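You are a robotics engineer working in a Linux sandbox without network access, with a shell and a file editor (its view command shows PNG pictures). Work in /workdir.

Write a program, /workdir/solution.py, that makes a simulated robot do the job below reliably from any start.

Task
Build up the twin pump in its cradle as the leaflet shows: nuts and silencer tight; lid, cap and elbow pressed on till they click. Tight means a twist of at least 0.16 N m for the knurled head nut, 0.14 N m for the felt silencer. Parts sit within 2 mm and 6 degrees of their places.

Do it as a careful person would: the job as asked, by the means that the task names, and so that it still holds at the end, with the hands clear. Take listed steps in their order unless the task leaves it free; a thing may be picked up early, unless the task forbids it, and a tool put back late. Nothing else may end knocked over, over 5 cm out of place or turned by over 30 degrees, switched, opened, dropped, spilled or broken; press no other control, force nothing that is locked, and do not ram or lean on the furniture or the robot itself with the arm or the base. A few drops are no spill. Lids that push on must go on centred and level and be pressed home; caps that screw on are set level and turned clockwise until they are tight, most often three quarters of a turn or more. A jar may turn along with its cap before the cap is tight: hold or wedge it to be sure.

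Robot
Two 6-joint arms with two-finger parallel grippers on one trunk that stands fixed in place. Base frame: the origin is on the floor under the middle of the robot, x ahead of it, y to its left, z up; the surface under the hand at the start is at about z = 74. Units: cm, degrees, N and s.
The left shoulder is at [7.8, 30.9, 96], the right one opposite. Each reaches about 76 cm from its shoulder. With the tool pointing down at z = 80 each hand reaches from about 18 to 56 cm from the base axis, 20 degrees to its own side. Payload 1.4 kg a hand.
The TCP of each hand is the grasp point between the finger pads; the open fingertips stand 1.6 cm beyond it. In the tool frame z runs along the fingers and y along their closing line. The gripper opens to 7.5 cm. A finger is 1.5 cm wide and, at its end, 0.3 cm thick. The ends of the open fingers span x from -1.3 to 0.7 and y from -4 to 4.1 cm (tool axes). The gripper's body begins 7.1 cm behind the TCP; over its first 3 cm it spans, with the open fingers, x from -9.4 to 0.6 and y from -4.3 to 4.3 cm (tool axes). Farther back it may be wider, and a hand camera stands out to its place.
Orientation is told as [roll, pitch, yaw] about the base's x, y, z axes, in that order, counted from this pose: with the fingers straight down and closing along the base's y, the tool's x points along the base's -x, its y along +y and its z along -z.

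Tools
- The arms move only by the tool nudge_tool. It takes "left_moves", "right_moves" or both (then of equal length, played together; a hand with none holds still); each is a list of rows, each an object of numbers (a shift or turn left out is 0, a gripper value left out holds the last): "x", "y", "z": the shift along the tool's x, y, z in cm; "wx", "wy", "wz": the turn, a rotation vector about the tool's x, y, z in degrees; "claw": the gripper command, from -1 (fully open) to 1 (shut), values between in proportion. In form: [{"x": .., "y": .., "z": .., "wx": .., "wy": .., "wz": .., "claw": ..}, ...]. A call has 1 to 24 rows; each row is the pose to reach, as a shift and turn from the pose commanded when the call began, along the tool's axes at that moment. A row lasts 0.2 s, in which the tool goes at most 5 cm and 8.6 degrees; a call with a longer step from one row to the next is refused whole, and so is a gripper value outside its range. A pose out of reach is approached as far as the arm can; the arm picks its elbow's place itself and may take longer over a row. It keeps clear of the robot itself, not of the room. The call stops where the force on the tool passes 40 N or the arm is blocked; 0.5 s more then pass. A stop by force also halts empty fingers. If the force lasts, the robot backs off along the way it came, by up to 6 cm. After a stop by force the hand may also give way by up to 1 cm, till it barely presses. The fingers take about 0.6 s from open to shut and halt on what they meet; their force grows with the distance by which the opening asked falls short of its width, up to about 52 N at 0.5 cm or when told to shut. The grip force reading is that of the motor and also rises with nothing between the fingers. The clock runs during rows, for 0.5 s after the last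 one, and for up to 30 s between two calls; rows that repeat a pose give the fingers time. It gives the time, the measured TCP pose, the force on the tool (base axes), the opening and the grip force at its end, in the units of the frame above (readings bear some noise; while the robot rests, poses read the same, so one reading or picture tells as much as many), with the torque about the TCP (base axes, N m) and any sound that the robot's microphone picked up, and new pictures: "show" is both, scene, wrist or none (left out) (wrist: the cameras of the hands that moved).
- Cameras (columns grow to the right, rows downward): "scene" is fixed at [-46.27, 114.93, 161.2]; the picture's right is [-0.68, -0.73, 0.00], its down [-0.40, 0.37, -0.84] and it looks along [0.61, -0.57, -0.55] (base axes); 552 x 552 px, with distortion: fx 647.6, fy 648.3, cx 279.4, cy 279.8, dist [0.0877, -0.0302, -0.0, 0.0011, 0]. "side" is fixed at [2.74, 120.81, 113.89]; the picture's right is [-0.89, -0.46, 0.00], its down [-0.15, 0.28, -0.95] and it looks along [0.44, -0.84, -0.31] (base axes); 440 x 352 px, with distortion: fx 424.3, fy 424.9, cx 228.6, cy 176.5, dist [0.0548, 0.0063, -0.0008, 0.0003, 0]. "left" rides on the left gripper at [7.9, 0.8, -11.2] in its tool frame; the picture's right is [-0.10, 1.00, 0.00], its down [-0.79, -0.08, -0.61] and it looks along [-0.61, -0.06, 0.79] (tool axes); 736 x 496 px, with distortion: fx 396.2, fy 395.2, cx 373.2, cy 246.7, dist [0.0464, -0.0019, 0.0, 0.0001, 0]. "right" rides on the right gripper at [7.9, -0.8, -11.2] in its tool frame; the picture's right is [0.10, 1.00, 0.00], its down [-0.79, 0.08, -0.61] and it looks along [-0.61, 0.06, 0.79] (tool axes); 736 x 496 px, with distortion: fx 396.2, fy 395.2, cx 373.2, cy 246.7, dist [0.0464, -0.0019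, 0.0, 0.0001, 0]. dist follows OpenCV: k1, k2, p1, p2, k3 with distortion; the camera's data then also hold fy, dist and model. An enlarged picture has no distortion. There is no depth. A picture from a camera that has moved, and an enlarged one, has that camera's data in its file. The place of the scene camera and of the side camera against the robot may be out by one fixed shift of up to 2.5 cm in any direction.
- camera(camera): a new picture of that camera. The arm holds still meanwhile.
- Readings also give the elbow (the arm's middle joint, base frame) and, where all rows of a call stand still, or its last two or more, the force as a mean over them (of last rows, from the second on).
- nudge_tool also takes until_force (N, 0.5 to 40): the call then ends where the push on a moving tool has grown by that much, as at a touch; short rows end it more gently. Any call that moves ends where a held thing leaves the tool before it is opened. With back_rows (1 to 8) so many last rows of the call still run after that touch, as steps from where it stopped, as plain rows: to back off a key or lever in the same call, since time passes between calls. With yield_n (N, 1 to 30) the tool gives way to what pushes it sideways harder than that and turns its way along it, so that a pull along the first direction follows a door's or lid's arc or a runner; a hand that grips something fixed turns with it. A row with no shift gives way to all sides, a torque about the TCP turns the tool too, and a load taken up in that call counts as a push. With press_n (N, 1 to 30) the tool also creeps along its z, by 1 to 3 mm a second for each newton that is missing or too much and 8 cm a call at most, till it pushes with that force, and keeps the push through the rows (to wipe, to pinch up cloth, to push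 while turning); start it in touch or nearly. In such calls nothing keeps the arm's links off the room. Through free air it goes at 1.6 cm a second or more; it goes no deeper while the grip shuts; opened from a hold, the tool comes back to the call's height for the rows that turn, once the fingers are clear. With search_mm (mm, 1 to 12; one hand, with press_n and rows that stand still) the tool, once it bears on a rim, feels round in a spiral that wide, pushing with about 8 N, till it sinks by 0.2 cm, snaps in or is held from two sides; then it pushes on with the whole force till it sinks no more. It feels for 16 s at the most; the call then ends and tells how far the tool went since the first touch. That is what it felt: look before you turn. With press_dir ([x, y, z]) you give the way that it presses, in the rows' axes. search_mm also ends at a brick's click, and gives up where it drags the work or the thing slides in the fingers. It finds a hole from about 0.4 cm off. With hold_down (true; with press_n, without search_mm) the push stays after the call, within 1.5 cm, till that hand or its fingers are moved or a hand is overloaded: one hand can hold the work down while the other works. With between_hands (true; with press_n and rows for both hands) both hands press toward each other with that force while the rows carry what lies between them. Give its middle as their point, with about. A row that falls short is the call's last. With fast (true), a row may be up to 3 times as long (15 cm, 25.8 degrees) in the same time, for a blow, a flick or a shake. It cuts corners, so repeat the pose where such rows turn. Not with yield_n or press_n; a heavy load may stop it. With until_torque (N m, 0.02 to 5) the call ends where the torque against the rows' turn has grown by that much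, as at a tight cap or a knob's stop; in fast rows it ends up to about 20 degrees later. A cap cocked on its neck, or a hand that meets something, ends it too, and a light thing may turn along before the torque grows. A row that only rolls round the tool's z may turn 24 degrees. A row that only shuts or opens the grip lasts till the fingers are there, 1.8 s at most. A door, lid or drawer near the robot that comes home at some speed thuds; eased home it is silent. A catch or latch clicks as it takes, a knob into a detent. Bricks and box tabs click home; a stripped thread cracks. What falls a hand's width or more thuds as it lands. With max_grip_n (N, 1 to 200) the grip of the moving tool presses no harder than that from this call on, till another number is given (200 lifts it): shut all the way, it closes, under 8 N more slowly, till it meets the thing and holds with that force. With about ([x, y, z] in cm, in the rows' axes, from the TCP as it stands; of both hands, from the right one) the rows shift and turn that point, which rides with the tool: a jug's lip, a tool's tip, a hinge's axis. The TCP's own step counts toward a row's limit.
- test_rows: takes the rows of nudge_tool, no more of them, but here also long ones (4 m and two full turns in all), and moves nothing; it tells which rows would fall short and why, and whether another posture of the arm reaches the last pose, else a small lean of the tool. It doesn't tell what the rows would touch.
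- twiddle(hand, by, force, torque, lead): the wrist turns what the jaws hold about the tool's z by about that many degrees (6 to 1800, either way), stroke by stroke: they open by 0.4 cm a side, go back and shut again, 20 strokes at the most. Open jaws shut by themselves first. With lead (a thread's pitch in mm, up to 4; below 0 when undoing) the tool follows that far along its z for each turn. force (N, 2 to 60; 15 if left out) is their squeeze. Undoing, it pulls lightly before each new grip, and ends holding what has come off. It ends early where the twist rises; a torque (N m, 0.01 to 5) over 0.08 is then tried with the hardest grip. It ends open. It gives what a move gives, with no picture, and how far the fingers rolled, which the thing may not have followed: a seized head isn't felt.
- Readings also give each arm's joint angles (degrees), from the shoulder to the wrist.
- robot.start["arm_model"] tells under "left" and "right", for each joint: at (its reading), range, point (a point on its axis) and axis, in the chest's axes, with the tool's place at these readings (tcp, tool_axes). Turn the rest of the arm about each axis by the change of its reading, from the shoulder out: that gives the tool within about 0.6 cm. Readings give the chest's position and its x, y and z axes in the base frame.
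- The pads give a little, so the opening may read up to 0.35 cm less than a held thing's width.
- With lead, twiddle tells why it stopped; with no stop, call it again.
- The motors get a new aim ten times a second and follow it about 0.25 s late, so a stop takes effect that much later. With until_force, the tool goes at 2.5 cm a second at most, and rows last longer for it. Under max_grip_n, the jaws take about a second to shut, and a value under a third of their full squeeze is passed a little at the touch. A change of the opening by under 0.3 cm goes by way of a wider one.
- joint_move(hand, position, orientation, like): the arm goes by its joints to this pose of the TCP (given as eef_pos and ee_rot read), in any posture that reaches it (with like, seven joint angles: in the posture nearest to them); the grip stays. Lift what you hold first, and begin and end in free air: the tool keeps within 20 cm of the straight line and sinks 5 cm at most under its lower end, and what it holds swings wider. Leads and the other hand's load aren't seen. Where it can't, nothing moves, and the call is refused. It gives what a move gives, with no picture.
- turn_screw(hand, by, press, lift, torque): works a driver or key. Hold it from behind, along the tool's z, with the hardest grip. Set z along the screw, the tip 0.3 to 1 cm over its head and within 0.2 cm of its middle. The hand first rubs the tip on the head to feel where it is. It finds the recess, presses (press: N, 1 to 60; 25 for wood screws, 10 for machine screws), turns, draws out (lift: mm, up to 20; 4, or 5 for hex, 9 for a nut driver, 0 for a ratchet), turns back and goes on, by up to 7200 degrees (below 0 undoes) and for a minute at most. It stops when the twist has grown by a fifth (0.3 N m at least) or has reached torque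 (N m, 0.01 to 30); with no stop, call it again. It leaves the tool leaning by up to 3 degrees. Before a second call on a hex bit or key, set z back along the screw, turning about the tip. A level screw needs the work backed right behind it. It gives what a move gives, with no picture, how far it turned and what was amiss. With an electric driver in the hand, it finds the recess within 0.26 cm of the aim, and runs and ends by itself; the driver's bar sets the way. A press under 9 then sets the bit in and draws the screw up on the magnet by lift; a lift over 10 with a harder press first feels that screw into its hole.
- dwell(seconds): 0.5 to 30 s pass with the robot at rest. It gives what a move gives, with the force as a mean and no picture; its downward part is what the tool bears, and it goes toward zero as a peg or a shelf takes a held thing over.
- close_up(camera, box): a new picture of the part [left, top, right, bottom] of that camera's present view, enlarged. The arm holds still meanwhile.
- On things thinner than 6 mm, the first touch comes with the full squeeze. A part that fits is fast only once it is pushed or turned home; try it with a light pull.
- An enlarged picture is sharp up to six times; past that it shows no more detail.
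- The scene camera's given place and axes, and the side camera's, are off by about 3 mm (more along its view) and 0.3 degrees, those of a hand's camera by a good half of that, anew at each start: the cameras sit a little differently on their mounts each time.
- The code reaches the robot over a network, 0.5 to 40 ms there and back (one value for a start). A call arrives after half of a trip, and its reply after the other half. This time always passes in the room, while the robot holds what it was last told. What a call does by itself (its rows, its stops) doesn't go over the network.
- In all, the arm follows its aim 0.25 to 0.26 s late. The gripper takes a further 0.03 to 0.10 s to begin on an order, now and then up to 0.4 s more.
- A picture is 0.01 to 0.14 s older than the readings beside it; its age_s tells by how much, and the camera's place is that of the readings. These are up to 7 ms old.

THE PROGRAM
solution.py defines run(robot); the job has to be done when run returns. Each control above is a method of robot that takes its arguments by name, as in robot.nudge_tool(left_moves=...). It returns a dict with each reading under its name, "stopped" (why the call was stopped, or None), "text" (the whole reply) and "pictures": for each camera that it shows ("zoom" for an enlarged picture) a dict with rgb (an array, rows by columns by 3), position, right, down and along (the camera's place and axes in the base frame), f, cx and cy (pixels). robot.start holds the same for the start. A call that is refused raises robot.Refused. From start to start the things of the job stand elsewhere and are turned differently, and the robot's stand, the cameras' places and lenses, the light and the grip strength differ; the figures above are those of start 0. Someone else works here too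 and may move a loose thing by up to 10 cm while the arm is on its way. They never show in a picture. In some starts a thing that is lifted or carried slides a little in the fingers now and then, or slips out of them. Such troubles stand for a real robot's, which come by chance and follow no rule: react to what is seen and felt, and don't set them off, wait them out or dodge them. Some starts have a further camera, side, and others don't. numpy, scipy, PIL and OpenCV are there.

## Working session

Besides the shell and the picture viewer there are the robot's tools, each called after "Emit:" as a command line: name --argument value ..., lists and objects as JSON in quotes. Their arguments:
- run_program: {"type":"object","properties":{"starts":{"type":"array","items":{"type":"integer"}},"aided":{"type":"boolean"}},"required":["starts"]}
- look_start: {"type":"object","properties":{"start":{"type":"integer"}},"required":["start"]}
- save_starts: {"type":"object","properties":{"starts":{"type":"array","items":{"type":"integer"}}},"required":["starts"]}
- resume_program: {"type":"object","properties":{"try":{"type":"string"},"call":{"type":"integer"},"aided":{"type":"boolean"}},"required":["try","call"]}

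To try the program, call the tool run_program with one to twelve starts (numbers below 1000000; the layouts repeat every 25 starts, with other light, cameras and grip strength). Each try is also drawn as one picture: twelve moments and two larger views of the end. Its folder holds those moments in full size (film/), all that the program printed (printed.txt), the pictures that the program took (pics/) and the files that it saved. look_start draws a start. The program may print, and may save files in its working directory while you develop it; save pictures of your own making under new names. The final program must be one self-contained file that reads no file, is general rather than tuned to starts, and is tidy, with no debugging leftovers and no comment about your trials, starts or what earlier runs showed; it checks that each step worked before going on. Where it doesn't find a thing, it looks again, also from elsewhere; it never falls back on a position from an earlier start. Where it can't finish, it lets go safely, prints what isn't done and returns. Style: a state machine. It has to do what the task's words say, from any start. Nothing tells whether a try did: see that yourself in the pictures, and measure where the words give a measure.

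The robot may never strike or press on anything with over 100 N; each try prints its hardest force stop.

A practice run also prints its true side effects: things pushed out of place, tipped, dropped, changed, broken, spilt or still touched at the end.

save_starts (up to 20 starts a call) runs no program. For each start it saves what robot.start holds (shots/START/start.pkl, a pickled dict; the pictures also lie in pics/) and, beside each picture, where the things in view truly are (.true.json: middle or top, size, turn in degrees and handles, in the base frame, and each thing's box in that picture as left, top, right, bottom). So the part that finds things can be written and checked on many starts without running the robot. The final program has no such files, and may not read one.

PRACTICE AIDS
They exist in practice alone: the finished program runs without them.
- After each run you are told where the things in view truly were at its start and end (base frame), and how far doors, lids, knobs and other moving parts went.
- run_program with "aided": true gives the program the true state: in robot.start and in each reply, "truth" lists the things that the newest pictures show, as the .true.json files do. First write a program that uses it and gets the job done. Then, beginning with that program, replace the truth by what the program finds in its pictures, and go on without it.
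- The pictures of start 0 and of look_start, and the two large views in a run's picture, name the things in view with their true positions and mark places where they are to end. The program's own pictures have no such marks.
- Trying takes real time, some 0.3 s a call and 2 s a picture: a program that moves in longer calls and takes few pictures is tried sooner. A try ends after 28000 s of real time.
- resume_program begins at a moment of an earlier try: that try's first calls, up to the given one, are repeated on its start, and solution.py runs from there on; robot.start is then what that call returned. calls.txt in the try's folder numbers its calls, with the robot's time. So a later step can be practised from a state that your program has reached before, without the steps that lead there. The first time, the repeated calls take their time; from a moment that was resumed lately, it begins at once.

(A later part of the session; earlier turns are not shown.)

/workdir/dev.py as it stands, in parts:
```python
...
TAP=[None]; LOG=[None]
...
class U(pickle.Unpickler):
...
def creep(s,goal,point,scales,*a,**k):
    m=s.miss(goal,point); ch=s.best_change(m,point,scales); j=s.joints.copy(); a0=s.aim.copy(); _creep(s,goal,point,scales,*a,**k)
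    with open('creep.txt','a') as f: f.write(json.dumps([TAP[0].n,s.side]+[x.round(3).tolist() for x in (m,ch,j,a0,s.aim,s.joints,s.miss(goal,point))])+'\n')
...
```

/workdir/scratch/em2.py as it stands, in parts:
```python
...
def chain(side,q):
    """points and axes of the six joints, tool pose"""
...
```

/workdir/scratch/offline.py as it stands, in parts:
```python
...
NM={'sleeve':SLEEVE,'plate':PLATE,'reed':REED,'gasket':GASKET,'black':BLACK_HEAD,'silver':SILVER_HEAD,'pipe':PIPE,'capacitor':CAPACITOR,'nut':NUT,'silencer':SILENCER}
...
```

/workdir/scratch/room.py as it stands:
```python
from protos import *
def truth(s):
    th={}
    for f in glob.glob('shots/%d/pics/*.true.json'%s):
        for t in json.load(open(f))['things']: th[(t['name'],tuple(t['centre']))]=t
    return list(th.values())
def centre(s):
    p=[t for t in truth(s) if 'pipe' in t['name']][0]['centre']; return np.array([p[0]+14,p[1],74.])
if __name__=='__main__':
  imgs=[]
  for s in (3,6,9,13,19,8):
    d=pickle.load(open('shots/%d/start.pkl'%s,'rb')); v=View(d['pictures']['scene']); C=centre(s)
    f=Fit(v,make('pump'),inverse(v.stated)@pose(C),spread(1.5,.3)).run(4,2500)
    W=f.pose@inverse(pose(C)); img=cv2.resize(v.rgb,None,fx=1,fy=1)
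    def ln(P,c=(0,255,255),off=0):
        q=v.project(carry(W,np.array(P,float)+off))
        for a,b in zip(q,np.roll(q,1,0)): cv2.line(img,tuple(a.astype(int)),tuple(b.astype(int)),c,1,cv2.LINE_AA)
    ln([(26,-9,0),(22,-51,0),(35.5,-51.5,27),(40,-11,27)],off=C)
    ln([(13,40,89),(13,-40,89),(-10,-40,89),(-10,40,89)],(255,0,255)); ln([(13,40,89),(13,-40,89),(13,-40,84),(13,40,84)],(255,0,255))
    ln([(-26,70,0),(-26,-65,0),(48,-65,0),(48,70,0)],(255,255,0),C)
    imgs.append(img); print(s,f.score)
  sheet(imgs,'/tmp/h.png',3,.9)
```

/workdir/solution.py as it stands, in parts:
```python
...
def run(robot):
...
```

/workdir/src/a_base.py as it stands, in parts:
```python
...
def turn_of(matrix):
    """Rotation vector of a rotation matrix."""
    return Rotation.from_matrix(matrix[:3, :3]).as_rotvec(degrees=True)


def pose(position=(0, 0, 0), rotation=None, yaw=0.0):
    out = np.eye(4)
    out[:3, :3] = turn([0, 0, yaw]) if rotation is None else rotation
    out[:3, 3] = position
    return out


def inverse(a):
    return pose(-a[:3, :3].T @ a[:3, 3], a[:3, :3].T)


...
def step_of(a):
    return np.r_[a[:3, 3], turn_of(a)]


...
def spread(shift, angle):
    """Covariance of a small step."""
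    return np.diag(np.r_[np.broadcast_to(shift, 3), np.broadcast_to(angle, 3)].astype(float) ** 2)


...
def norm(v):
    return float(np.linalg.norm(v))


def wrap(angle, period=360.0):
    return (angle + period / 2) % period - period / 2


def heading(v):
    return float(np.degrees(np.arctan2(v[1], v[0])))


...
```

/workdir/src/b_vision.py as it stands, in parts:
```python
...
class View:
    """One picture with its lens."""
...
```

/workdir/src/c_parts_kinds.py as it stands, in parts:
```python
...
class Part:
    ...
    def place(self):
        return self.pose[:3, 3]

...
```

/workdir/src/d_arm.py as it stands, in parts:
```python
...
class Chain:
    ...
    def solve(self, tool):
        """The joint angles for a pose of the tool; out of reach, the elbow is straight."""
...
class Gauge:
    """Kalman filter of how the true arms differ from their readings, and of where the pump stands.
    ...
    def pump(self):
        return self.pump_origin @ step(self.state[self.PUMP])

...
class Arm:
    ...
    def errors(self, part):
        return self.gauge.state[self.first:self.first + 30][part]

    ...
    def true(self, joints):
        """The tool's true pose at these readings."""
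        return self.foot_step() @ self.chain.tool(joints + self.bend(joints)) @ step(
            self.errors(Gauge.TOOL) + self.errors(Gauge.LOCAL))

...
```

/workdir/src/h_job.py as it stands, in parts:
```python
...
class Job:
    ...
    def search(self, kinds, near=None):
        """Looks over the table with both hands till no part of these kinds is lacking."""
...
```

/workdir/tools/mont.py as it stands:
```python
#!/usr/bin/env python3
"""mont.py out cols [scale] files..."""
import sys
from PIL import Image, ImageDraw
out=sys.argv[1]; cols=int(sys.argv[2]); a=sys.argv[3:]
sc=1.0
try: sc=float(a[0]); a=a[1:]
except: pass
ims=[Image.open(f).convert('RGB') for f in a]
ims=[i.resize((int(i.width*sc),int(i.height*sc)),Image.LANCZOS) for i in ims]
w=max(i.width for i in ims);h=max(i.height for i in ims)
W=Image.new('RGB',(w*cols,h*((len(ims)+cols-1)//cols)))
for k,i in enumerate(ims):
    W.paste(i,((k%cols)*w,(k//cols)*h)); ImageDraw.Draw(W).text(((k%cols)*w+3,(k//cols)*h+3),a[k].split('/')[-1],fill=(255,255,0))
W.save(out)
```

```bash
cd /workdir && cat scratch/offline.py; ls scratch; ls runs | tr '\n' ' '
```

```text
"""offline Job with true layout; no robot"""
from load import *
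from room import truth,centre
class Fake:
    class Refused(Exception): pass
    def __init__(s,st): s.start=pickle.load(open('/workdir/shots/%d/start.pkl'%st,'rb'))
NM={'sleeve':SLEEVE,'plate':PLATE,'reed':REED,'gasket':GASKET,'black':BLACK_HEAD,'silver':SILVER_HEAD,'pipe':PIPE,'capacitor':CAPACITOR,'nut':NUT,'silencer':SILENCER}
def make_job(st):
    job=Job(Fake(st)); b=job.bench; C=centre(st)
    b.gauge.state[:]=0
    b.place_pump(pose(C)); v=View(job.robot.start['pictures']['scene'])
    f=b.find_pump(v,v.stated); b.note_leaflet(v,b.gauge.pump@inverse(f.pose),Shape())
    for t in truth(st):
        k=[v for n,v in NM.items() if n in t['name']][0]
        rest={GASKET:1.7,PIPE:0.3}.get(k,0.0)
        b.loose.append(Part(k,pose([*t['centre'][:2],TABLE+rest],yaw=t['yaw']+90+180*(k is SILVER_HEAD)),rest))
    b.note_fixtures(); job.fitter=job.hands[0 if C[1]>0 else 1]
    for h in job.hands:
        sg=h.chain.sign; h.joints=h.joints_for(pose([22,-52*sg,102],leaning(-50*sg,5))); h.aim=h.joints.copy()
    return job
if __name__=='__main__':
  for st in map(int,sys.argv[1:]):
    job=make_job(st); out=[]; t0=time.process_time(); worst=0
    while job.steps:
        k=job.step.kind; seat=job.step.seat
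        for rnd in range(6):
            parts=[p for p in job.bench.loose if p.kind is k]
            if not parts: break
            t1=time.process_time(); P=Planner(job.bench,job.fitter,job.step)
            if not P.seatings: out.append('NOSEAT '+k.name); break
            pl=P.plan(); worst=max(worst,time.process_time()-t1)
            if pl is None or rnd==5:
                part=parts[0]; r=[np.hypot(*(part.place-h.chain.foot)[:2]) for h in job.hands]; h=job.hands[np.argmin(r)]
                out.append('FAIL:%s(%.0f,%.0f r%.0f yaw%.0f)'%(k.name,*(part.place-job.bench.gauge.pump[:3,3])[:2],min(r),wrap(yaw_of(part.pose)-heading(part.place-h.chain.foot),180)))
                job.bench.loose.remove(part); break
            if pl.then=='bring': job.bench.loose.remove(pl.part); break
            out.append('%s:%s%s%d'%(pl.then[0],k.name[:3],pl.hand.side[0].upper(),pl.grasp.tilt))
            if pl.then=='drag': out[-1]+='(r%.0f,%.0f,%s c%.0f)'%(np.hypot(*(pl.part.place-pl.hand.chain.foot)[:2]),norm(pl.target),'hole' if k.holes and norm((inverse(pl.grasp.hold)@[0,0,1.5,1])[:2])<2.5 else 'rim',pl.cost); pl.part.pose=shifted(pl.part.pose,pl.target)
            else: pl.part.pose,pl.part.rest=pl.target,0.0
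        job.bench.fitted.append(Part(k,seat)); job.steps.pop(0)
    print(st,job.bench.gauge.pump[:2,3].round(),' '.join(out),'%.0fs/%.0f'%(time.process_time()-t0,worst),flush=True)
__pycache__
body.py
body2.py
bodyset.pkl
chk.py
collect.py
det.py
dims.py
dims2.py
em1.py
em2.py
em3.py
em_1.pkl
em_17.pkl
em_2.pkl
em_4.pkl
far.py
fr1.py
hand1.py
kfit.py
lay.py
nutx.py
offline.py
others.py
room.py
room2.py
survey.py
t1.py
v1.py
003_start4 004_start2 005_start2 006_start2 007_start1 007_start12 007_start17 007_start4 008_start15 009_start1 009_start17 009_start2 009_start4 010_start2 010_start4 011_start2 011_start4 012_start2 012_start4 013_start13 013_start3 013_start30 013_start39 013_start44 013_start8 014_start22 015_start22 016_start22 017_start22 018_start22 019_start22 020_start13 020_start2 020_start20 020_start3 020_start8 021_start13 021_start20 021_start21 021_start3 021_start6 022_start2 
```

```bash
cd /workdir && cat scratch/room.py | head -30; cat > scratch/far2.py <<'E'
from offline import *
for st in range(25):
    C=centre(st); out=[]
    for t in truth(st):
        k=[v for n,v in NM.items() if n in t['name']][0]; p=np.array(t['centre'][:2])
        r=[np.hypot(*(p-[6,y])) for y in (30,-30)]; y=(30,-30)[int(np.argmin(r))]
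        if min(r)>59: out.append('%s r%.0f%s (%.0f,%.0f)%s'%(k.name[:5],min(r),'LR'[y<0],*(p-C[:2]),' a%.0f'%wrap(t['yaw']+90-heading(p-[6,y]),180) if k.period else ''))
    print(st,np.round(C[:2]),len(truth(st)),' | '.join(out))
E
./py scratch/far2.py
```

```text
from protos import *
def truth(s):
    th={}
    for f in glob.glob('shots/%d/pics/*.true.json'%s):
        for t in json.load(open(f))['things']: th[(t['name'],tuple(t['centre']))]=t
    return list(th.values())
def centre(s):
    p=[t for t in truth(s) if 'pipe' in t['name']][0]['centre']; return np.array([p[0]+14,p[1],74.])
if __name__=='__main__':
  imgs=[]
  for s in (3,6,9,13,19,8):
    d=pickle.load(open('shots/%d/start.pkl'%s,'rb')); v=View(d['pictures']['scene']); C=centre(s)
    f=Fit(v,make('pump'),inverse(v.stated)@pose(C),spread(1.5,.3)).run(4,2500)
    W=f.pose@inverse(pose(C)); img=cv2.resize(v.rgb,None,fx=1,fy=1)
    def ln(P,c=(0,255,255),off=0):
        q=v.project(carry(W,np.array(P,float)+off))
        for a,b in zip(q,np.roll(q,1,0)): cv2.line(img,tuple(a.astype(int)),tuple(b.astype(int)),c,1,cv2.LINE_AA)
    ln([(26,-9,0),(22,-51,0),(35.5,-51.5,27),(40,-11,27)],off=C)
    ln([(13,40,89),(13,-40,89),(-10,-40,89),(-10,40,89)],(255,0,255)); ln([(13,40,89),(13,-40,89),(13,-40,84),(13,40,84)],(255,0,255))
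    ln([(-26,70,0),(-26,-65,0),(48,-65,0),(48,70,0)],(255,255,0),C)
    imgs.append(img); print(s,f.score)
  sheet(imgs,'/tmp/h.png',3,.9)
0 [38. 26.] 16 nut r70L (21,50)
1 [43. 31.] 16 reed  r60L (12,33) a-37 | black r64L (21,25) a-28 | nut r63L (12,39)
2 [43. 21.] 16 capac r66L (20,41) | nut r59L (15,-20)
3 [43. 21.] 16 valve r60L (22,-2) a18 | black r73L (30,36) a21 | capac r62L (22,27)
4 [43. 21.] 16 sleev r61L (7,52) | black r60L (14,42) a-30 | nut r65R (22,-24)
5 [43. 31.] 16 black r69L (13,46) a-24
6 [43. 21.] 16 valve r66L (27,24) a41 | black r74L (29,42) a1 | sleev r60L (22,5) | nut r62L (9,50)
7 [43. 21.] 16 reed  r60L (21,22) a-63 | black r60L (13,42) a-55 | sleev r63L (26,12) | valve r62L (23,-5) a-20 | capac r59L (5,50) | nut r63R (20,-26)
8 [ 43. -29.] 16 black r71R (30,20) a-82 | gaske r65R (14,-42) a39 | capac r62R (21,20) | nut r61R (1,-49)
9 [43. 21.] 16 valve r62L (25,11) a67 | black r60L (15,39) a-90 | capac r66L (16,48) | nut r62L (4,55)
10 [38. 26.] 16 black r63L (13,49) a44
11 [43. 26.] 16 valve r64L (26,0) a-84 | capac r60L (1,51)
12 [43. 21.] 16 sleev r60L (23,7) | black r69L (25,39) a0 | nut r59R (19,-32)
13 [43. 21.] 16 black r61L (20,30) a66 | capac r64L (26,-1) | nut r74L (31,38)
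14 [38. 26.] 16 black r68L (34,22) a85 | nut r63L (7,53)
15 [43. 21.] 16 black r68L (27,32) a72 | sleev r61L (19,-15)
16 [38. 26.] 16 sleev r61L (20,37) | valve r60L (27,10) a-20 | black r72L (34,31) a59
17 [ 43. -29.] 16 valve r59R (16,-26) a-25 | gaske r65R (14,-42) a39 | nut r71R (11,-54)
18 [38. 26.] 16 black r73L (30,44) a-87 | nut r60L (18,38)
19 [43. 21.] 16 valve r60L (22,19) a77 | black r64L (18,42) a-62 | valve r65L (28,5) a-57
20 [43. 21.] 16 black r65L (28,6) a1 | nut r59L (18,32)
21 [43. 21.] 16 black r67L (24,36) a-55 | nut r64L (16,46) | nut r61R (20,-32)
22 [38. 26.] 16 sleev r61L (26,24) | black r62L (18,40) a-28
23 [43. 21.] 16 black r69L (22,45) a-47 | nut r64L (21,35)
24 [43. 26.] 16 valve r63L (24,20) a4 | black r73L (28,38) a46
```

```bash
cd /workdir && awk '$1>=50 && $1<=125' runs/021_start3/log.txt | cut -c1-230
```

```text
  51  106.2    fit pump 0.81 733 [-0.17 -0.07 -0.16 -0.19 -0.24  0.23]
  51  106.2    scan 18
  53  108.9    fit pump 0.00 0 [0. 0. 0. 0. 0. 0.]
  53  108.9    scan 19
  55  112.4    fit pump 0.86 669 [-0.06 -0.07 -0.17 -0.15  0.03  0.08]
  55  112.4    scan 20
  55  112.4 left black head at [73.9 57. ] tilt 60 cost 8.1 -> drag [-9.7  2.6] 43.38 [0.53 0.92 2.67] [-0.66  0.56 -0.5 ]
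  58  121.6    fit black head 0.92 187 [ 0.13 -0.13 -0.15  0.42  0.27 -0.45]
  60  123.7    fit black head 0.24 228 [-0.59  0.02 -0.22 -0.18  0.38  1.02]
  62  125.8    settle True [-0.01 -0.1  -0.33  0.04  1.11 -0.13]
  63  126.5    sink 0.40 -0.51 [74.19 58.36 78.72] [-2.8 -0.2  1.6] 0
  64  127.7    bear [-0. -0. -3.] [73.8  58.27 77.69] [10.3  4.  -1.1] 0
  66  132.0    bear [0. 0. 0.] [62.94 60.29 75.15] [ 2.7  1.8 -2.3] 0
  68  133.8    fit black head 0.23 228 [ 3.33 -3.17  0.14 -0.24  0.06  7.13]
  70  138.4    fit pump 0.00 0 [0. 0. 0. 0. 0. 0.]
  70  138.4    scan 19
  72  140.8    fit pump 0.89 59 [ 0.1  -0.18  0.06 -0.07  0.04  0.12]
  72  140.8    scan 20
  72  140.8 DRAGGED black head [-9.66  2.59  0.  ] [-10.4    1.87   0.  ] 0.00 choose False
  72  140.8 left black head at [73.8 57. ] tilt 60 cost 8.1 -> drag [-9.7  2.6] 44.02 [0.52 0.91 2.67] [-0.66  0.56 -0.5 ]
  74  144.5    fit black head 0.93 165 [ 0.15  0.14 -0.09  0.12  0.42  0.02]
  76  146.8    fit black head 0.93 228 [ 0.03 -0.2  -0.18  0.34  0.33 -0.2 ]
  80  150.5    settle True [ 0.11 -0.02  0.27  0.4   1.16  0.51]
  81  151.2    sink 0.40 -0.04 [73.69 58.27 77.61] [-9.8 -3.9  3.7] 0
  82  152.0    sink 0.40 0.20 [73.65 58.34 77.41] [0.4 0.3 1.6] 0
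  83  152.8    sink 0.40 0.76 [73.57 58.29 76.65] [0.6 0.1 2. ] 0
  84  153.5    sink 0.15 0.03 [73.6  58.29 76.62] [-4.9 -1.5  2.5] 0
  85  154.6    bear [-0. -0. -3.] [73.52 58.32 76.56] [-8.3 -3.3  6.3] 0
  87  158.9    bear [0. 0. 0.] [63.94 59.89 74.86] [-5.5 -2.8  1.6] 0
  89  160.7    fit black head 0.31 228 [ 1.98 -0.94  0.21  0.04 -0.31  3.13]
  91  167.6    fit pump 0.00 0 [0. 0. 0. 0. 0. 0.]
  91  167.6    scan 20
  91  167.6 DRAGGED black head [-9.66  2.59  0.  ] [-9.12  1.45 -0.02] -0.10 choose False
  91  167.6 left valve plate at [65.8 19.2] tilt 30 cost 2.5 -> drag [0. 7.] 8.58 [-0.08 -3.98  0.56] [-0.38  0.32 -0.87]
  94  178.4    fit valve plate 0.99 127 [ 0.39 -0.51  0.21 -0.2   0.01 -0.32]
  96  180.4    fit valve plate 0.11 178 [-0.53  0.01 -0.   -0.03  0.04  1.53]
 100  183.9    settle True [ 0.09 -0.12 -0.22  0.01  0.26 -0.28]
 101  184.7    sink 0.40 0.42 [66.92 14.82 75.57] [-6.5  2.5  2.3] 0
 102  185.4    sink 0.40 -2.24 [68.25 14.47 77.81] [-2.1  1.9  2.3] 0
 103  186.4    bear [-0. -0. -3.] [68.81 14.43 79.53] [-6.1  1.1 11.1] 0
 105  189.9    bear [0. 0. 0.] [69.15 21.51 79.15] [ 0.6  0.2 -0.9] 0
 107  190.8    fit valve plate 0.19 153 [-0.04  0.07  0.01 -0.07 -0.05 -0.43]
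 109  194.9    fit pump 0.14 528 [-0.03 -0.07  0.04 -0.08  0.06  0.  ]
 109  194.9    scan 19
 111  198.3    fit pump 0.48 180 [-0.2   1.1   0.05  0.74  0.23 -0.29]
 111  198.3    scan 20
 111  198.3 DRAGGED valve plate [0. 7. 0.] [0.04 6.61 0.  ] 0.00 choose False
 111  198.3 left valve plate at [63.6 19.8] tilt 15 cost 2.9 -> drag [2.6 9.7] 7.40 [-1.14 -4.17  0.21] [ 0.    0.26 -0.97]
 113  202.8    fit valve plate 0.07 176 [-1.35 -0.69  0.02  0.01 -0.   -0.13]
 115  206.7    fit pump 0.88 421 [ 0.14  0.05  0.06  0.01 -0.14  0.16]
 115  206.7    scan 20
 115  206.7 choose
```

```bash
cd /workdir && R=runs/021_start3 && ./py tools/mont.py /tmp/m.png 3 0.6 $R/ov/0058* $R/ov/0060* $R/ov/0076* $R/ov/0094* $R/ov/0096* $R/ov/0113* && grep -A14 -E "^#(57|59|93|95|102) " $R/texts.txt | grep -vE "^(right|chest)" | cut -c1-260
```

```text
#57 nudge_tool {'left_moves': 15}
time_s: 121.6
left_eef_pos: [68.26, 57.61, 85.71]
left_ee_rot: [47.2, -39.7, -51.1]
left_wrist_force: [0.5, 0.5, -0.2]
left_ft_torque: [-0.11, 0.16, 0.11]
left_width: 0.73
left_finger_force: 0.1
left_joint angles: [-24.5, 60.9, 0.0, 60.4, 1.3, 76.3, -50.1]
left_elbow: [28.84, 40.38, 109.22]
--
#59 nudge_tool {'left_moves': 5}
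time_s: 123.7
left_eef_pos: [72.01, 58.05, 78.5]
left_ee_rot: [45.4, -38.5, -50.5]
left_wrist_force: [-3.7, -1.3, 1.5]
left_ft_torque: [-0.1, 0.09, 0.03]
left_width: 0.73
left_finger_force: 0.0
left_joint angles: [-23.3, 84.5, 0.0, 28.3, 11.5, 77.2, -50.4]
left_elbow: [32.05, 40.95, 98.15]
--
#93 nudge_tool {'left_moves': 6}
time_s: 178.4
left_eef_pos: [64.33, 17.57, 84.13]
left_ee_rot: [18.3, -20.5, -99.0]
left_wrist_force: [0.9, 0.1, 1.0]
left_ft_torque: [0.01, 0.01, 0.06]
left_width: 0.87
left_finger_force: 0.0
left_joint angles: [10.8, 69.3, 0.0, 29.7, 61.0, 71.2, -81.5]
left_elbow: [32.15, 24.91, 105.29]
--
#95 nudge_tool {'left_moves': 5}
time_s: 180.4
left_eef_pos: [65.2, 15.94, 78.01]
left_ee_rot: [17.5, -20.4, -98.9]
left_wrist_force: [-6.3, 1.9, 1.8]
left_ft_torque: [0.04, 0.01, 0.04]
left_width: 0.87
left_finger_force: 0.1
left_joint angles: [12.3, 81.9, 0.0, 18.1, 60.4, 71.7, -80.3]
left_elbow: [33.66, 23.86, 99.35]
--
#102 nudge_tool {'left_moves': 1}
time_s: 185.4
left_eef_pos: [67.27, 15.28, 78.63]
left_ee_rot: [23.0, -20.7, -100.8]
left_wrist_force: [-2.1, 1.9, 2.3]
left_ft_torque: [-0.12, -0.16, -0.12]
left_width: 0.87
left_finger_force: 0.0
left_joint angles: [12.5, 83.3, 0.0, 15.7, 56.1, 71.7, -80.0]
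left_elbow: [33.67, 23.85, 99.16]
```

View /tmp/m.png

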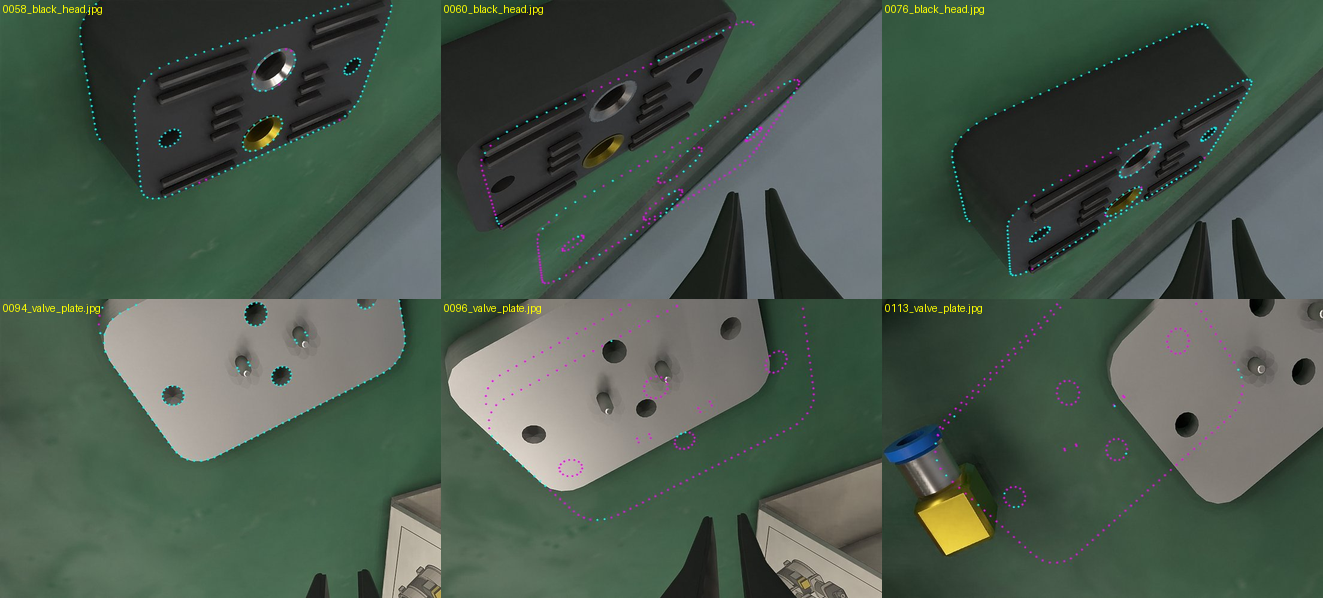

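```bash
cd /workdir && ls runs/021_start3/ck runs/021_start3/pics | tr '\n' ' '; cat runs/021_start3/calls.txt | sed -n 55,64p | cut -c1-200; cat runs/021_start3/pics/*060*.json | head -50 | tr -d '\n ' | cut -c1-700; cat scratch/chk.py | head -30
```

```text
runs/021_start3/ck: 0.pkl 14.pkl 27.pkl 55.pkl  runs/021_start3/pics: 000_left.json 000_left.png 000_right.json 000_right.png 000_scene.json 000_scene.png 000_side.json 000_side.png 006_left.json 006_left.png 008_left.json 008_left.png 014_right.json 014_right.png 016_right.json 016_right.png 019_left.json 019_left.png 021_left.json 021_left.png 024_left.json 024_left.png 028_right.json 028_right.png 030_right.json 030_right.png 033_right.json 033_right.png 036_right.json 036_right.png 040_right.json 040_right.png 046_left.json 046_left.png 048_left.json 048_left.png 051_left.json 051_left.png 053_left.json 053_left.png 056_left.json 056_left.png 060_left.json 060_left.png 066_right.json 066_right.png 068_right.json 068_right.png 071_right.json 071_right.png 075_zoom.json 075_zoom.png 077_zoom.json 077_zoom.png 086_zoom.json 086_zoom.png 089_left.json 089_left.png 091_left.json 091_left.png 093_zoom.json 093_zoom.png 096_zoom.json 096_zoom.png 110_zoom.json 110_zoom.png 113_left.json 113_left.png 117_zoom.json 117_zoom.png 119_zoom.json 119_zoom.png 131_zoom.json 131_zoom.png 133_left.json 133_left.png 136_left.json 136_left.png 138_zoom.json 138_zoom.png 140_left.json 140_left.png 55 112.4 s camera
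56 117.9 s nudge_tool
57 121.6 s nudge_tool
58 121.6 s close_up
59 123.7 s nudge_tool
60 123.7 s close_up
61 125.0 s nudge_tool
62 125.8 s nudge_tool
63 126.5 s nudge_tool
64 127.7 s nudge_tool
{"position":[47.1,55.23,103.99],"right":[0.9626,0.0789,0.2589],"down":[-0.0624,-0.8661,0.4959],"along":[0.2634,-0.4936,-0.8288],"f":396.2,"cx":373.2,"cy":246.7,"fy":395.2,"dist":[0.0464,-0.0019,0.0,0.0001,0],"model":"radial","age_s":0.108}
from protos import *
import devlib as dl
for s in range(25):
    d=pickle.load(open('shots/%d/start.pkl'%s,'rb'))
    if s==0: print(d.keys()); print(d['arm_model']['left']); 
    e=[]
    for side in('left','right'):
        T=read_pose(d,side); q=dl.ik(side,T[:3,3],T[:3,:3]); j=np.array(d[side+'_joint angles']); e.append(np.abs(q-j[[0,1,3,4,5,6]]).max())
    print(s,d['chest position'],np.array(d['left_eef_pos']),np.array(d['right_eef_pos']),np.round(e,2),list(d['pictures']))
```

```bash
cd /workdir && cat > scratch/bug1.py <<'E'
from dev import *
import re
R='runs/021_start3'
class F:
    Refused=Exception; start={'time_s':0}
TAP[0]=None
job=U(open(R+'/ck/55.pkl','rb')).load(); h=job.hands[0]
print('zero',h.errors(Gauge.ZERO),'give',h.errors(Gauge.GIVE))
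txt=open(R+'/texts.txt').read()
def reading(n):
    b=txt.split('#%d '%n)[1].split('\n#')[0]
    g=lambda k:np.array(json.loads(re.search(k+r': (\[.*?\])',b).group(1)))
    T=pose(g('left_eef_pos'),Rotation.from_euler('xyz',g('left_ee_rot'),degrees=True).as_matrix()@DOWNWARD)
    return T,g('left_joint angles')[[0,1,3,4,5,6]]
from PIL import Image
for n,pic,kind in ((57,75,BLACK_HEAD),(59,77,BLACK_HEAD),(73,93,BLACK_HEAD),(75,96,BLACK_HEAD),(93,117,PLATE),(95,119,PLATE)):
    T,J=reading(n); q=h.chain.solve(T)
    d=json.load(open(R+'/pics/%03d_zoom.json'%pic)); d['rgb']=np.array(Image.open(R+'/pics/%03d_zoom.png'%pic).convert('RGB')); v=View(d)
    cam=h.true(q)@h.mount
    part=min([p for p in job.bench.loose if p.kind is kind],key=lambda p:norm(p.place-T[:3,3]))
    f=Fit(v,kind.shape,inverse(cam)@part.level,spread(1.3,3.0)).run(6,6000)
    W=cam@f.pose
    print(n,J,q-J,'stated-mount',step_of(inverse(T)@v.stated)[:3],'age',d.get('age_s'),'score %.2f'%f.score,W[:3,3],turn_of(W@inverse(part.level)))
E
./py scratch/bug1.py
```

```text
zero [-0.11 -1.66  0.63 -2.91 -1.32  0.97] give [0.   0.12 0.08 0.64 0.97 0.45]
57 [-24.5  60.9  60.4   1.3  76.3 -50.1] [ 0.01 -0.05  0.21 -0.2  -0.06 -0.  ] stated-mount [  7.9    0.95 -11.23] age 0.113 score 0.93 [74.11 56.88 73.82] [ 0.15  0.57 -0.64]
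59 [-23.3  84.5  28.3  11.5  77.2 -50.4] [-0.03 -0.19  0.46 -0.27  0.   -0.03] stated-mount [  7.88   0.98 -11.25] age 0.084 score 0.83 [72.73 56.66 74.08] [-0.8  15.08 -0.72]
73 [-24.4  60.1  60.8   1.8  76.2 -50.5] [-0.05 -0.04  0.01 -0.03  0.04  0.02] stated-mount [  7.98   0.87 -11.22] age 0.085 score 0.93 [73.68 57.2  73.73] [-0.27  0.74  0.67]
75 [-23.5  80.   36.7   5.9  77.3 -49.9] [ 0.04 -0.07  0.1  -0.01  0.02  0.03] stated-mount [  8.     0.84 -11.2 ] age 0.102 score 0.93 [73.96 56.95 73.57] [-0.04  1.06  0.45]
93 [ 10.8  69.3  29.7  61.   71.2 -81.5] [ 0.03 -0.11  0.26 -0.2  -0.    0.01] stated-mount [  8.02   0.78 -11.3 ] age 0.083 score 0.99 [66.03 18.61 73.97] [ 0.06  0.61 -0.56]
95 [ 12.3  81.9  18.1  60.4  71.7 -80.3] [ 0.01 -1.04  2.14 -1.19  0.    0.08] stated-mount [  7.98   0.84 -11.33] age 0.105 score 1.00 [64.76 18.88 72.34] [ 0.58  3.29 -0.35]
```

```bash
cd /workdir && ./py -c "
import json,numpy as np
np.set_printoptions(precision=2,suppress=True,linewidth=200)
for l in open('runs/021_start3/creep.txt'):
    n,s,m,ch,j,a0,a1,j1,m1=json.loads(l)
    print(n,'miss',np.array(m[:3]),'j',np.array(j),'aim0',np.array(a0),'aim1',np.array(a1),'j1',np.array(j1))
"; awk -v RS='#' '/^(59|61|95|97|101|103) /' runs/021_start3/texts.txt | grep -vE "^(right|chest|left_(el|wid|fin|ft|ee_))" | cut -c1-250
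```

```text
61 miss [ 0.5  -0.23 -0.28] j [-23.33  84.31  28.76  11.23  77.2  -50.43] aim0 [-23.09  83.56  30.96   9.09  77.51 -50.78] aim1 [-23.09  83.56  32.84   5.47  75.53 -49.45] j1 [-23.22  83.81  31.82   6.93  75.71 -49.93]
62 miss [ 0.07  0.3  -0.02] j [-23.22  83.81  31.82   6.93  75.71 -49.93] aim0 [-23.09  83.56  32.84   5.47  75.53 -49.45] aim1 [-23.09  83.56  32.84   4.66  77.21 -49.45] j1 [-23.25  83.94  31.33   6.62  76.8  -49.67]
77 miss [ 0.56 -0.29 -1.6 ] j [-23.46  79.93  36.8    5.89  77.32 -49.87] aim0 [-23.26  81.98  33.8    7.83  77.61 -49.42] aim1 [-23.26  85.23  30.55   7.83  75.41 -49.12] j1 [-23.51  84.28  30.84   7.99  75.54 -49.6 ]
78 miss [ 0.13  0.01 -0.11] j [-23.51  84.28  30.84   7.99  75.54 -49.6 ] aim0 [-23.26  85.23  30.55   7.83  75.41 -49.12] aim1 [-23.26  85.23  31.55   6.88  75.41 -48.84] j1 [-23.47  84.34  31.3    7.46  75.63 -49.4 ]
79 miss [0.15 0.1  0.15] j [-23.47  84.34  31.3    7.46  75.63 -49.4 ] aim0 [-23.26  85.23  31.55   6.88  75.41 -48.84] aim1 [-23.26  85.23  31.55   6.54  76.4  -48.84] j1 [-23.37  83.98  32.4    6.28  76.15 -49.31]
80 miss [0.1  0.14 0.16] j [-23.37  83.98  32.4    6.28  76.15 -49.31] aim0 [-23.26  85.23  31.55   6.54  76.4  -48.84] aim1 [-23.26  85.23  31.55   5.79  76.89 -50.09] j1 [-23.44  84.3   32.13   6.12  76.17 -49.75]
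97 miss [ 0.5  -0.36 -1.31] j [ 12.31  80.86  20.24  59.21  71.7  -80.22] aim0 [ 12.5   85.85  12.57  62.27  71.92 -79.91] aim1 [ 12.5   85.85  19.34  55.88  70.55 -79.91] j1 [ 12.42  84.08  19.88  54.77  70.63 -80.15]
98 miss [-0.23  0.3   1.15] j [ 12.42  84.08  19.88  54.77  70.63 -80.15] aim0 [ 12.5   85.85  19.34  55.88  70.55 -79.91] aim1 [ 12.5   85.85  11.78  60.42  71.99 -79.91] j1 [ 12.4   81.78  22.66  53.68  71.3  -80.17]
99 miss [-0.4   0.12  0.22] j [ 12.4   81.78  22.66  53.68  71.3  -80.17] aim0 [ 12.5   85.85  11.78  60.42  71.99 -79.91] aim1 [ 12.5   85.85  11.28  61.51  72.06 -79.91] j1 [ 12.47  81.66  20.69  56.13  71.74 -80.09]
100 miss [-0.24  0.07 -0.68] j [ 12.47  81.66  20.69  56.13  71.74 -80.09] aim0 [ 12.5   85.85  11.28  61.51  72.06 -79.91] aim1 [ 12.5   86.26  11.28  61.51  72.06 -79.91] j1 [ 12.4   81.34  22.08  55.9   71.71 -80.06]
59 nudge_tool {'left_moves': 5}
time_s: 123.7
left_eef_pos: [72.01, 58.05, 78.5]
left_wrist_force: [-3.7, -1.3, 1.5]
left_joint angles: [-23.3, 84.5, 0.0, 28.3, 11.5, 77.2, -50.4]
left joints allow a turn about the tool's z of: [60.0, -10.0]

61 nudge_tool {'left_moves': 1}
time_s: 125.0
left_eef_pos: [72.44, 57.58, 78.17]
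left_wrist_force: [-18.8, -7.7, 3.7]
left_joint angles: [-23.2, 83.8, 0.0, 31.8, 7.0, 75.7, -49.9]
left joints allow a turn about the tool's z of: [60.0, -10.0]

95 nudge_tool {'left_moves': 5}
time_s: 180.4
left_eef_pos: [65.2, 15.94, 78.01]
left_wrist_force: [-6.3, 1.9, 1.8]
left_joint angles: [12.3, 81.9, 0.0, 18.1, 60.4, 71.7, -80.3]
left joints allow a turn about the tool's z of: [30.0, 0.0]

97 nudge_tool {'left_moves': 1}
time_s: 181.6
left_eef_pos: [65.93, 15.33, 75.51]
left_wrist_force: [5.1, -1.1, 2.8]
left_joint angles: [12.4, 83.8, 0.0, 20.4, 54.5, 70.6, -80.1]
left joints allow a turn about the tool's z of: [30.0, 0.0]

101 nudge_tool {'left_moves': 1}
time_s: 184.7
left_eef_pos: [65.98, 15.6, 76.47]
left_wrist_force: [-6.5, 2.5, 2.3]
left_joint angles: [12.5, 84.0, 0.0, 17.8, 56.8, 71.7, -80.1]
left joints allow a turn about the tool's z of: [30.0, 0.0]

103 nudge_tool {'left_moves': 2}
time_s: 186.4
left_eef_pos: [67.81, 15.22, 80.31]
left_wrist_force: [-6.1, 1.1, 11.1]
left_joint angles: [12.5, 81.7, 0.0, 15.8, 55.9, 71.9, -79.9]
left joints allow a turn about the tool's z of: [30.0, 0.0]
```

```bash
cd /workdir && grep -E "turn|tighten|NUT AT|shut" runs/022_start2/log.txt | sed -E 's/ +/ /g' | cut -c1-200 | tail -48
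```

```text
 922 1237.3 turn [ 3.35 5.76 17.97] yaw -104.0 lag [ 0.13 -0.12 0.79 0.55 -0.28 -0.62] W [-7.45 0.42 -2.81 -0.1 ] tq 0.11 F [ 8.5 -0.4 3.4] w 1.95 53.90 
 923 1238.9 turn [ 3.37 5.87 17.95] yaw -113.6 lag [-0.02 1.42 0.77 -0.19 0.54 -0.94] W [ 1.1 0.4 -4.78 -0.17] tq 0.06 F [-3.5 -0.2 2.7] w 1.95 53.40 
 928 1248.3 NUT AT [ 3.37 5.99 17.57] 0.78 0.95
 930 1250.6 shut [ 3.26 6.22 18.08] yaw 116.0 lag [ 0.14 1.14 0.15 0.39 -0.66 -0. ] W [ 6.33 -0.91 0.25 -0.04] tq -0.05 F [0. 0.2 2.2] w 1.96 52.90 
 931 1253.8 turn [ 3.62 6.27 18.08] yaw 61.2 lag [ 0.23 1.48 0.79 -0.74 0.03 -0.35] W [ 0.2 -0.5 -6.42 -0.13] tq 0.08 F [-3. -1.4 2.8] w 1.96 52.70 
 932 1256.6 turn [ 3.78 6.02 18.06] yaw 6.4 lag [ 0.2 1.62 0.59 -0.5 -0.08 -0.72] W [ 3.48 -0.55 -4.62 -0.16] tq 0.14 F [-2.6 0.6 4. ] w 1.96 52.90 
 933 1259.4 turn [ 3.65 5.73 18.06] yaw -48.5 lag [ 0.25 -0.01 0.68 0.89 0.15 -0.81] W [-5.15 0.01 -1.29 -0.19] tq 0.08 F [5.5 0.3 3.9] w 1.96 52.70 
 934 1262.1 turn [ 3.34 5.6 18.01] yaw -103.6 lag [ 0.19 -0.49 1.38 0.05 0.27 -0.72] W [-16.39 0.54 -7.45 0.1 ] tq 0.08 F [ 7.4 -0.4 4. ] w 1.96 53.20 
 935 1263.3 turn [ 3.28 5.71 18.01] yaw -114.2 lag [-0.12 -0.29 1.08 0.2 0.74 -0.5 ] W [-11.84 1.34 -5.38 0.03] tq 0.09 F [ 5.3 -0.7 3.4] w 1.96 52.90 
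 940 1273.2 NUT AT [ 3.39 5.98 17.52] 0.78 0.95
 943 1276.2 shut [ 3.3 6.23 18.13] yaw 115.7 lag [ 0.11 -0.98 -0.25 -0.16 0.31 0.23] W [-3.95 -0.24 0.95 0.06] tq 0.05 F [ 5.5 -0.8 -0.8] w 1.97 52.50 
 944 1279.0 turn [ 3.6 6.21 18.06] yaw 61.3 lag [ 0.15 1.69 0.56 -0.72 -0.16 -0.9 ] W [ 3.88 -0.17 -5.07 -0.26] tq 0.13 F [-7. 1. 2.6] w 1.97 52.90 
 945 1282.6 turn [ 3.75 5.96 18.07] yaw 6.0 lag [ 0.15 1.53 0.85 -0.79 -0.1 -0.74] W [-0.2 -0.18 -6.89 -0.12] tq 0.10 F [-3.7 -0.3 2.5] w 1.97 53.10 
 946 1285.8 turn [ 3.66 5.7 18.07] yaw -48.7 lag [ 0.22 -0.06 0.94 0.71 0.12 -1.02] W [-8.25 0.33 -3.2 -0.16] tq 0.09 F [6.7 0. 4.4] w 1.97 52.80 
 947 1288.5 turn [ 3.31 5.66 18.02] yaw -104.0 lag [ 0.26 -0.09 0.88 0.35 0.31 -0.48] W [-8.53 -0.12 -3.89 -0.02] tq 0.05 F [1.9 0.6 1.4] w 1.97 52.80 
 948 1290.2 turn [ 3.34 5.8 18.02] yaw -113.6 lag [ 0.18 1.51 0.8 -0.29 0.99 -0.86] W [ 1.09 -0.35 -5.25 -0.15] tq 0.14 F [-9.6 -0.8 2.1] w 1.97 52.90 
 953 1299.6 NUT AT [ 3.38 5.98 17.46] 0.70 0.95
 955 1301.8 shut [ 3.27 6.18 17.77] yaw 115.8 lag [ 0.17 0.94 0.1 0.56 -0.71 0.21] W [ 5.82 -1.09 0.91 0.01] tq -0.03 F [0.1 0.8 2.1] w 1.94 53.20 
 956 1305.4 turn [ 3.58 6.21 17.78] yaw 61.3 lag [ 0.17 1.37 0.54 -0.65 -0.04 -0.84] W [ 2.15 -0.18 -4.79 -0.22] tq 0.08 F [-2.2 0.2 1.5] w 1.94 53.20 
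 957 1308.2 turn [ 3.75 5.96 17.73] yaw 6.1 lag [ 0.15 1.43 0.67 -0.61 -0.08 -0.77] W [ 1.21 -0.25 -5.44 -0.14] tq 0.07 F [-0.6 0.4 4.3] w 1.94 53.10 
 958 1311.0 turn [ 3.64 5.73 17.75] yaw -48.5 lag [ 0.24 0.02 0.61 0.96 0.13 -1.03] W [-4.12 0.11 -0.67 -0.24] tq 0.11 F [3. 0.1 1.4] w 1.94 53.40 
 959 1313.8 turn [ 3.32 5.62 17.68] yaw -103.9 lag [ 0.21 -0.36 1.1 0.25 0.27 -0.62] W [-12.33 0.3 -5.19 0.03] tq 0.09 F [ 5. -0.4 2.2] w 1.94 52.80 
 960 1315.0 turn [ 3.24 5.58 17.69] yaw -114.2 lag [-0.23 -0.1 0.81 0.41 0.79 -0.74] W [-7.57 1.72 -3.22 -0.1 ] tq 0.11 F [1. 0.8 1.9] w 1.94 52.50 
 965 1324.5 NUT AT [ 3.4 5.98 17.4 ] 0.66 0.95
 969 1328.6 shut [ 3.28 6.13 17.84] yaw 115.6 lag [ 0.1 0.47 -0.12 -0.3 0.52 -0.62] W [ 3.55 -0.15 -0.22 -0.18] tq 0.05 F [-7.5 1.3 0. ] w 1.98 52.90 
 970 1332.2 turn [ 3.58 6.19 17.82] yaw 61.2 lag [ 0.15 1.79 0.12 -0.29 -0.07 -0.89] W [ 9.51 -0.53 -1.54 -0.28] tq 0.08 F [2. 0.5 3.9] w 1.98 53.00 
 971 1335.0 turn [ 3.7 6. 17.8] yaw 5.9 lag [ 0.17 1.65 0.41 -0.46 -0.1 -0.62] W [ 5.53 -0.6 -3.56 -0.16] tq 0.11 F [-2.7 0.8 5.7] w 1.98 53.10 
 972 1337.4 turn [ 3.59 5.74 17.78] yaw -48.9 lag [ 0.29 0.03 0.52 0.9 0.2 -0.83] W [-3.34 -0.19 -0.36 -0.21] tq 0.11 F [ 7.4 -0.5 3.2] w 1.98 53.20 
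 973 1340.2 turn [ 3.33 5.8 17.77] yaw -103.7 lag [ 0.33 -0.16 0.85 0.46 0.88 -0.81] W [-8.38 -0.17 -3.3 -0.11] tq 0.16 F [ 5.9 -1.2 2.4] w 1.98 52.60 
 974 1341.8 turn [ 3.36 5.64 17.76] yaw -113.6 lag [ 0.12 1.51 0.69 -0.05 0.84 -1.15] W [ 2.64 -0.02 -3.99 -0.25] tq 0.15 F [0.4 0.3 3.3] w 1.98 52.80 
 979 1351.2 NUT AT [ 3.37 6. 17.32] 0.91 0.96
 983 1355.2 shut [ 3.27 6.04 18.07] yaw 115.5 lag [ 0.15 -1.3 0.12 -0.33 0.79 0.37] W [-9.89 -0.1 -1.62 0.14] tq 0.00 F [0.9 0.4 0.2] w 1.94 52.70 
 984 1358.8 turn [ 3.53 6.1 18.08] yaw 64.4 lag [-0.05 0.17 -0.24 0.21 0.02 -0.01] W [ 3.78 -0.03 1.92 -0.03] tq -0.01 F [-0.8 -0.1 0.1] w 1.94 52.50 stopped in row 9 (left hand): the torque grew by t
 985 1359.5 tighten [ 3.53 6.11 18.07] yaw 64.2 lag [-0.04 0.15 -0.25 0.25 0.03 -0.6 ] W [ 3.84 0.18 2.06 -0.13] tq 0.10 F [ 1.2 -0.5 1.3] w 1.94 53.10 
 986 1360.3 tighten [ 3.52 6.06 18.08] yaw 63.9 lag [-0.13 0.21 -0.3 0.31 -0.05 -1.18] W [ 4.78 0.66 2.52 -0.23] tq 0.11 F [-0.6 -0.1 -0.1] w 1.94 53.30 
 987 1361.1 tighten [ 3.52 6.07 18.07] yaw 63.6 lag [-0.09 0.14 -0.23 0.3 0.05 -1.64] W [ 3.67 0.78 2.09 -0.3 ] tq 0.22 F [-4.8 1. -0.2] w 1.94 53.30 
 988 1361.8 tighten [ 3.52 6.07 18.07] yaw 63.1 lag [-0.09 0.11 -0.16 0.31 0.07 -1.94] W [ 2.84 0.95 1.75 -0.34] tq 0.25 F [-2. 0.1 0.1] w 1.93 52.70 
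 989 1362.6 tighten [ 3.52 6. 18.07] yaw 62.3 lag [-0.16 0.16 -0.26 0.52 0.13 -2.09] W [ 4.53 1.1 2.89 -0.36] tq 0.36 F [-5. -0.1 -0.3] w 1.93 53.40 
 990 1363.4 tighten [ 3.47 6.06 18.07] yaw 61.8 lag [-0.13 0.16 -0.26 0.5 0.11 -2.27] W [ 4.56 1.09 2.86 -0.39] tq 0.25 F [-7.7 -0.1 0.5] w 1.93 53.10 
 991 1364.1 tighten [ 3.49 6.1 18.06] yaw 60.8 lag [-0.09 0.18 -0.31 0.73 0.2 -2.02] W [ 5.51 0.78 3.76 -0.35] tq 0.27 F [-8.1 -0.9 0.6] w 1.93 52.80 
 992 1364.9 tighten [ 3.51 6.09 18.07] yaw 60.0 lag [-0.12 0.08 -0.13 0.73 0.23 -2.04] W [ 3.16 0.98 2.78 -0.32] tq 0.27 F [-2.9 -1.2 -0.3] w 1.93 52.50 
 993 1365.7 tighten [ 3.53 6.11 18.1 ] yaw 59.2 lag [-0.1 0.23 -0.31 1.07 0.28 -2. ] W [ 6.44 0.7 4.72 -0.33] tq 0.25 F [ 3. -1.2 0.8] w 1.93 52.60 
 994 1366.4 tighten [ 3.48 6.08 18.07] yaw 58.4 lag [-0.15 0.07 -0.12 0.88 0.29 -2.17] W [ 3.3 1.1 3.14 -0.33] tq 0.26 F [-7.6 -1. -0.3] w 1.93 53.30 
 995 1367.2 tighten [ 3.49 6.05 18.08] yaw 57.7 lag [-0.18 0.1 -0.14 1.03 0.37 -2.29] W [ 3.87 1.21 3.64 -0.35] tq 0.26 F [-2.3 -0.8 0.6] w 1.93 53.00 
 996 1367.9 tighten [ 3.5 6.09 18.1 ] yaw 57.0 lag [-0.16 0.19 -0.25 1.26 0.38 -2.36] W [ 5.91 1.05 4.89 -0.36] tq 0.26 F [ 0.1 -0.3 0.8] w 1.93 53.50 
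 997 1368.7 tighten [ 3.51 6.12 18.09] yaw 56.2 lag [-0.15 0.12 -0.17 1.33 0.42 -2.34] W [ 4.82 1.05 4.63 -0.34] tq 0.27 F [-0.3 -0.9 0.4] w 1.93 53.10 
 998 1369.5 tighten [ 3.52 6.13 18.09] yaw 55.5 lag [-0.14 0.17 -0.25 1.51 0.52 -2.42] W [ 6.29 0.96 5.6 -0.36] tq 0.26 F [-0.3 -1. 0.4] w 1.93 52.90 
1002 1374.0 NUT AT [ 3.38 5.98 17.27] 1.04 0.95
```

```bash
cd /workdir && cat runs/0[12]*/texts.txt 2>/dev/null | grep -vE "^(#|time_s|left_|right_|chest|$)" | sed -E 's/-?[0-9]+(\.[0-9]+)?/N/g' | sort | uniq -c | sort -rn | cut -c1-420 | head -30
```

```text
   1868 left joints allow a turn about the tool's z of: [N, N]
    294 right joints allow a turn about the tool's z of: [N, N]
     84 stops so far: N, the hardest at N N
      9 left hand out of reach, approached as far as the arm can: row N (row N: the arm would meet the robot's body; short by N cm and N degrees)
      6 heard: snap
      3 stopped in row N (left hand): the force on the tool passed its limit at N N (the readings are from after the stop); the commanded pose is now the measured one
      3 left hand out of reach, approached as far as the arm can: row N (row N: joint N at its end (N is at the shoulder); short by N cm and N degrees)
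      1 strokes: N
      1 stopped: the arm has no room for the strokes
      1 stopped in row N (right hand): the held thing left the tool; the commanded pose is now the measured one
      1 stopped in row N (left hand): the torque grew by the amount asked; the commanded pose is now the measured one
      1 stopped in row N (left hand): the held thing left the tool; the commanded pose is now the measured one
      1 right hand out of reach, approached as far as the arm can: row N (row N: joint N at its end (N is at the shoulder); short by N cm and N degrees)
      1 fingers rolled: N
```

```bash
cd /workdir && cat scratch/others.py; timeout 500 ./py scratch/others.py 2>&1 | tail -30
```

```text
from offline import *
imgs=[]
for st in range(25):
    d=pickle.load(open('/workdir/shots/%d/start.pkl'%st,'rb')); v=View(d['pictures']['scene']); C=centre(st)
    f=Fit(v,pump_shape(),inverse(v.stated)@pose(C+[0,0,.3]),spread(1.5,.3)).run(2,1500)
    W=f.pose@inverse(pose(C+[0,0,.3]))
    X,Y=np.meshgrid(np.arange(38,-24,-.2),np.arange(52,-52,-.2),indexing='ij')
    px=v.project(carry(W,np.stack([X+C[0],Y+C[1],np.full(X.shape,75.5)],-1))).astype(np.float32)
    im=cv2.remap(v.rgb,px,None,cv2.INTER_CUBIC); im=(255*(im/255.)**.75).astype(np.uint8)
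    for t in truth(st):
        c=np.array(t['centre'])-C; cv2.circle(im,(int((52-c[1])*5),int((38-c[0])*5)),3,(255,0,255) if 'silencer' not in t['name'] else (0,255,255),-1)
    imgs.append(im)
sheet(imgs[:12],'/tmp/m.png',3,1.0,list(range(12))); sheet(imgs[12:],'/tmp/m2.png',3,1.0,list(range(12,25)))
```

```bash
cd /workdir && cat > scratch/unl.py <<'E'
from dev import *
for R in sorted(glob.glob('runs/02[01]_*'))+['runs/018_start22']:
    best=None
    for f in sorted(glob.glob(R+'/ck/*.pkl'),key=lambda f:int(os.path.basename(f)[:-4]))[:5]:
        try: job=U(open(f,'rb')).load()
        except Exception as e: continue
        if len(job.bench.loose)>=19: best=job; break
    if best is None: continue
    C=best.bench.gauge.pump[:2,3]
    print(R,C.round(),[(p.kind.name[:4],round(min(np.hypot(*(p.place[:2]-[6,y])) for y in (30,-30))),*(p.place[:2]-C).round().tolist()) for p in best.bench.loose if p.kind in (LID,CAP,ELBOW,SILENCER)])
E
./py scratch/unl.py
```

```text
runs/020_start13 [43. 21.] [('lid', 59, 17.0, -27.0), ('sile', 28, -18.0, 30.0), ('cap', 26, -12.0, 18.0), ('elbo', 42, -7.0, -21.0)]
runs/020_start2 [43. 21.] [('sile', 32, -10.0, 26.0), ('cap', 36, -12.0, 36.0), ('elbo', 51, 12.0, -5.0), ('lid', 42, 1.0, -35.0)]
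runs/020_start20 [43. 21.] [('sile', 39, -1.0, 25.0), ('cap', 57, 8.0, 44.0), ('lid', 35, -10.0, -29.0), ('elbo', 53, 10.0, -15.0)]
runs/020_start3 [43. 21.] [('sile', 41, 3.0, 19.0), ('cap', 58, 16.0, 33.0), ('elbo', 51, 12.0, -0.0), ('lid', 56, 10.0, -22.0)]
runs/020_start8 [ 44. -29.] [('lid', 50, 12.0, 4.0), ('sile', 20, -21.0, 9.0), ('elbo', 37, -14.0, -30.0), ('cap', 57, 20.0, -3.0)]
runs/021_start13 [43. 21.] [('lid', 59, 17.0, -27.0), ('sile', 28, -18.0, 30.0), ('cap', 26, -12.0, 18.0), ('elbo', 42, -7.0, -21.0)]
runs/021_start21 [43. 21.] [('lid', 25, -12.0, -52.0), ('cap', 54, 14.0, 29.0), ('sile', 26, -11.0, 11.0), ('elbo', 51, 13.0, -2.0)]
runs/021_start3 [43. 21.] [('sile', 41, 3.0, 19.0), ('cap', 58, 16.0, 33.0), ('lid', 55, 10.0, -22.0), ('elbo', 51, 12.0, -0.0)]
runs/021_start6 [42. 21.] [('lid', 45, 5.0, -35.0), ('cap', 27, -14.0, 24.0), ('elbo', 53, 9.0, -18.0), ('sile', 20, -21.0, 21.0)]
runs/018_start22 [37. 26.] [('sile', 51, 20.0, 2.0), ('cap', 52, 20.0, 13.0), ('elbo', 47, 15.0, -4.0), ('lid', 33, -11.0, -30.0)]
```

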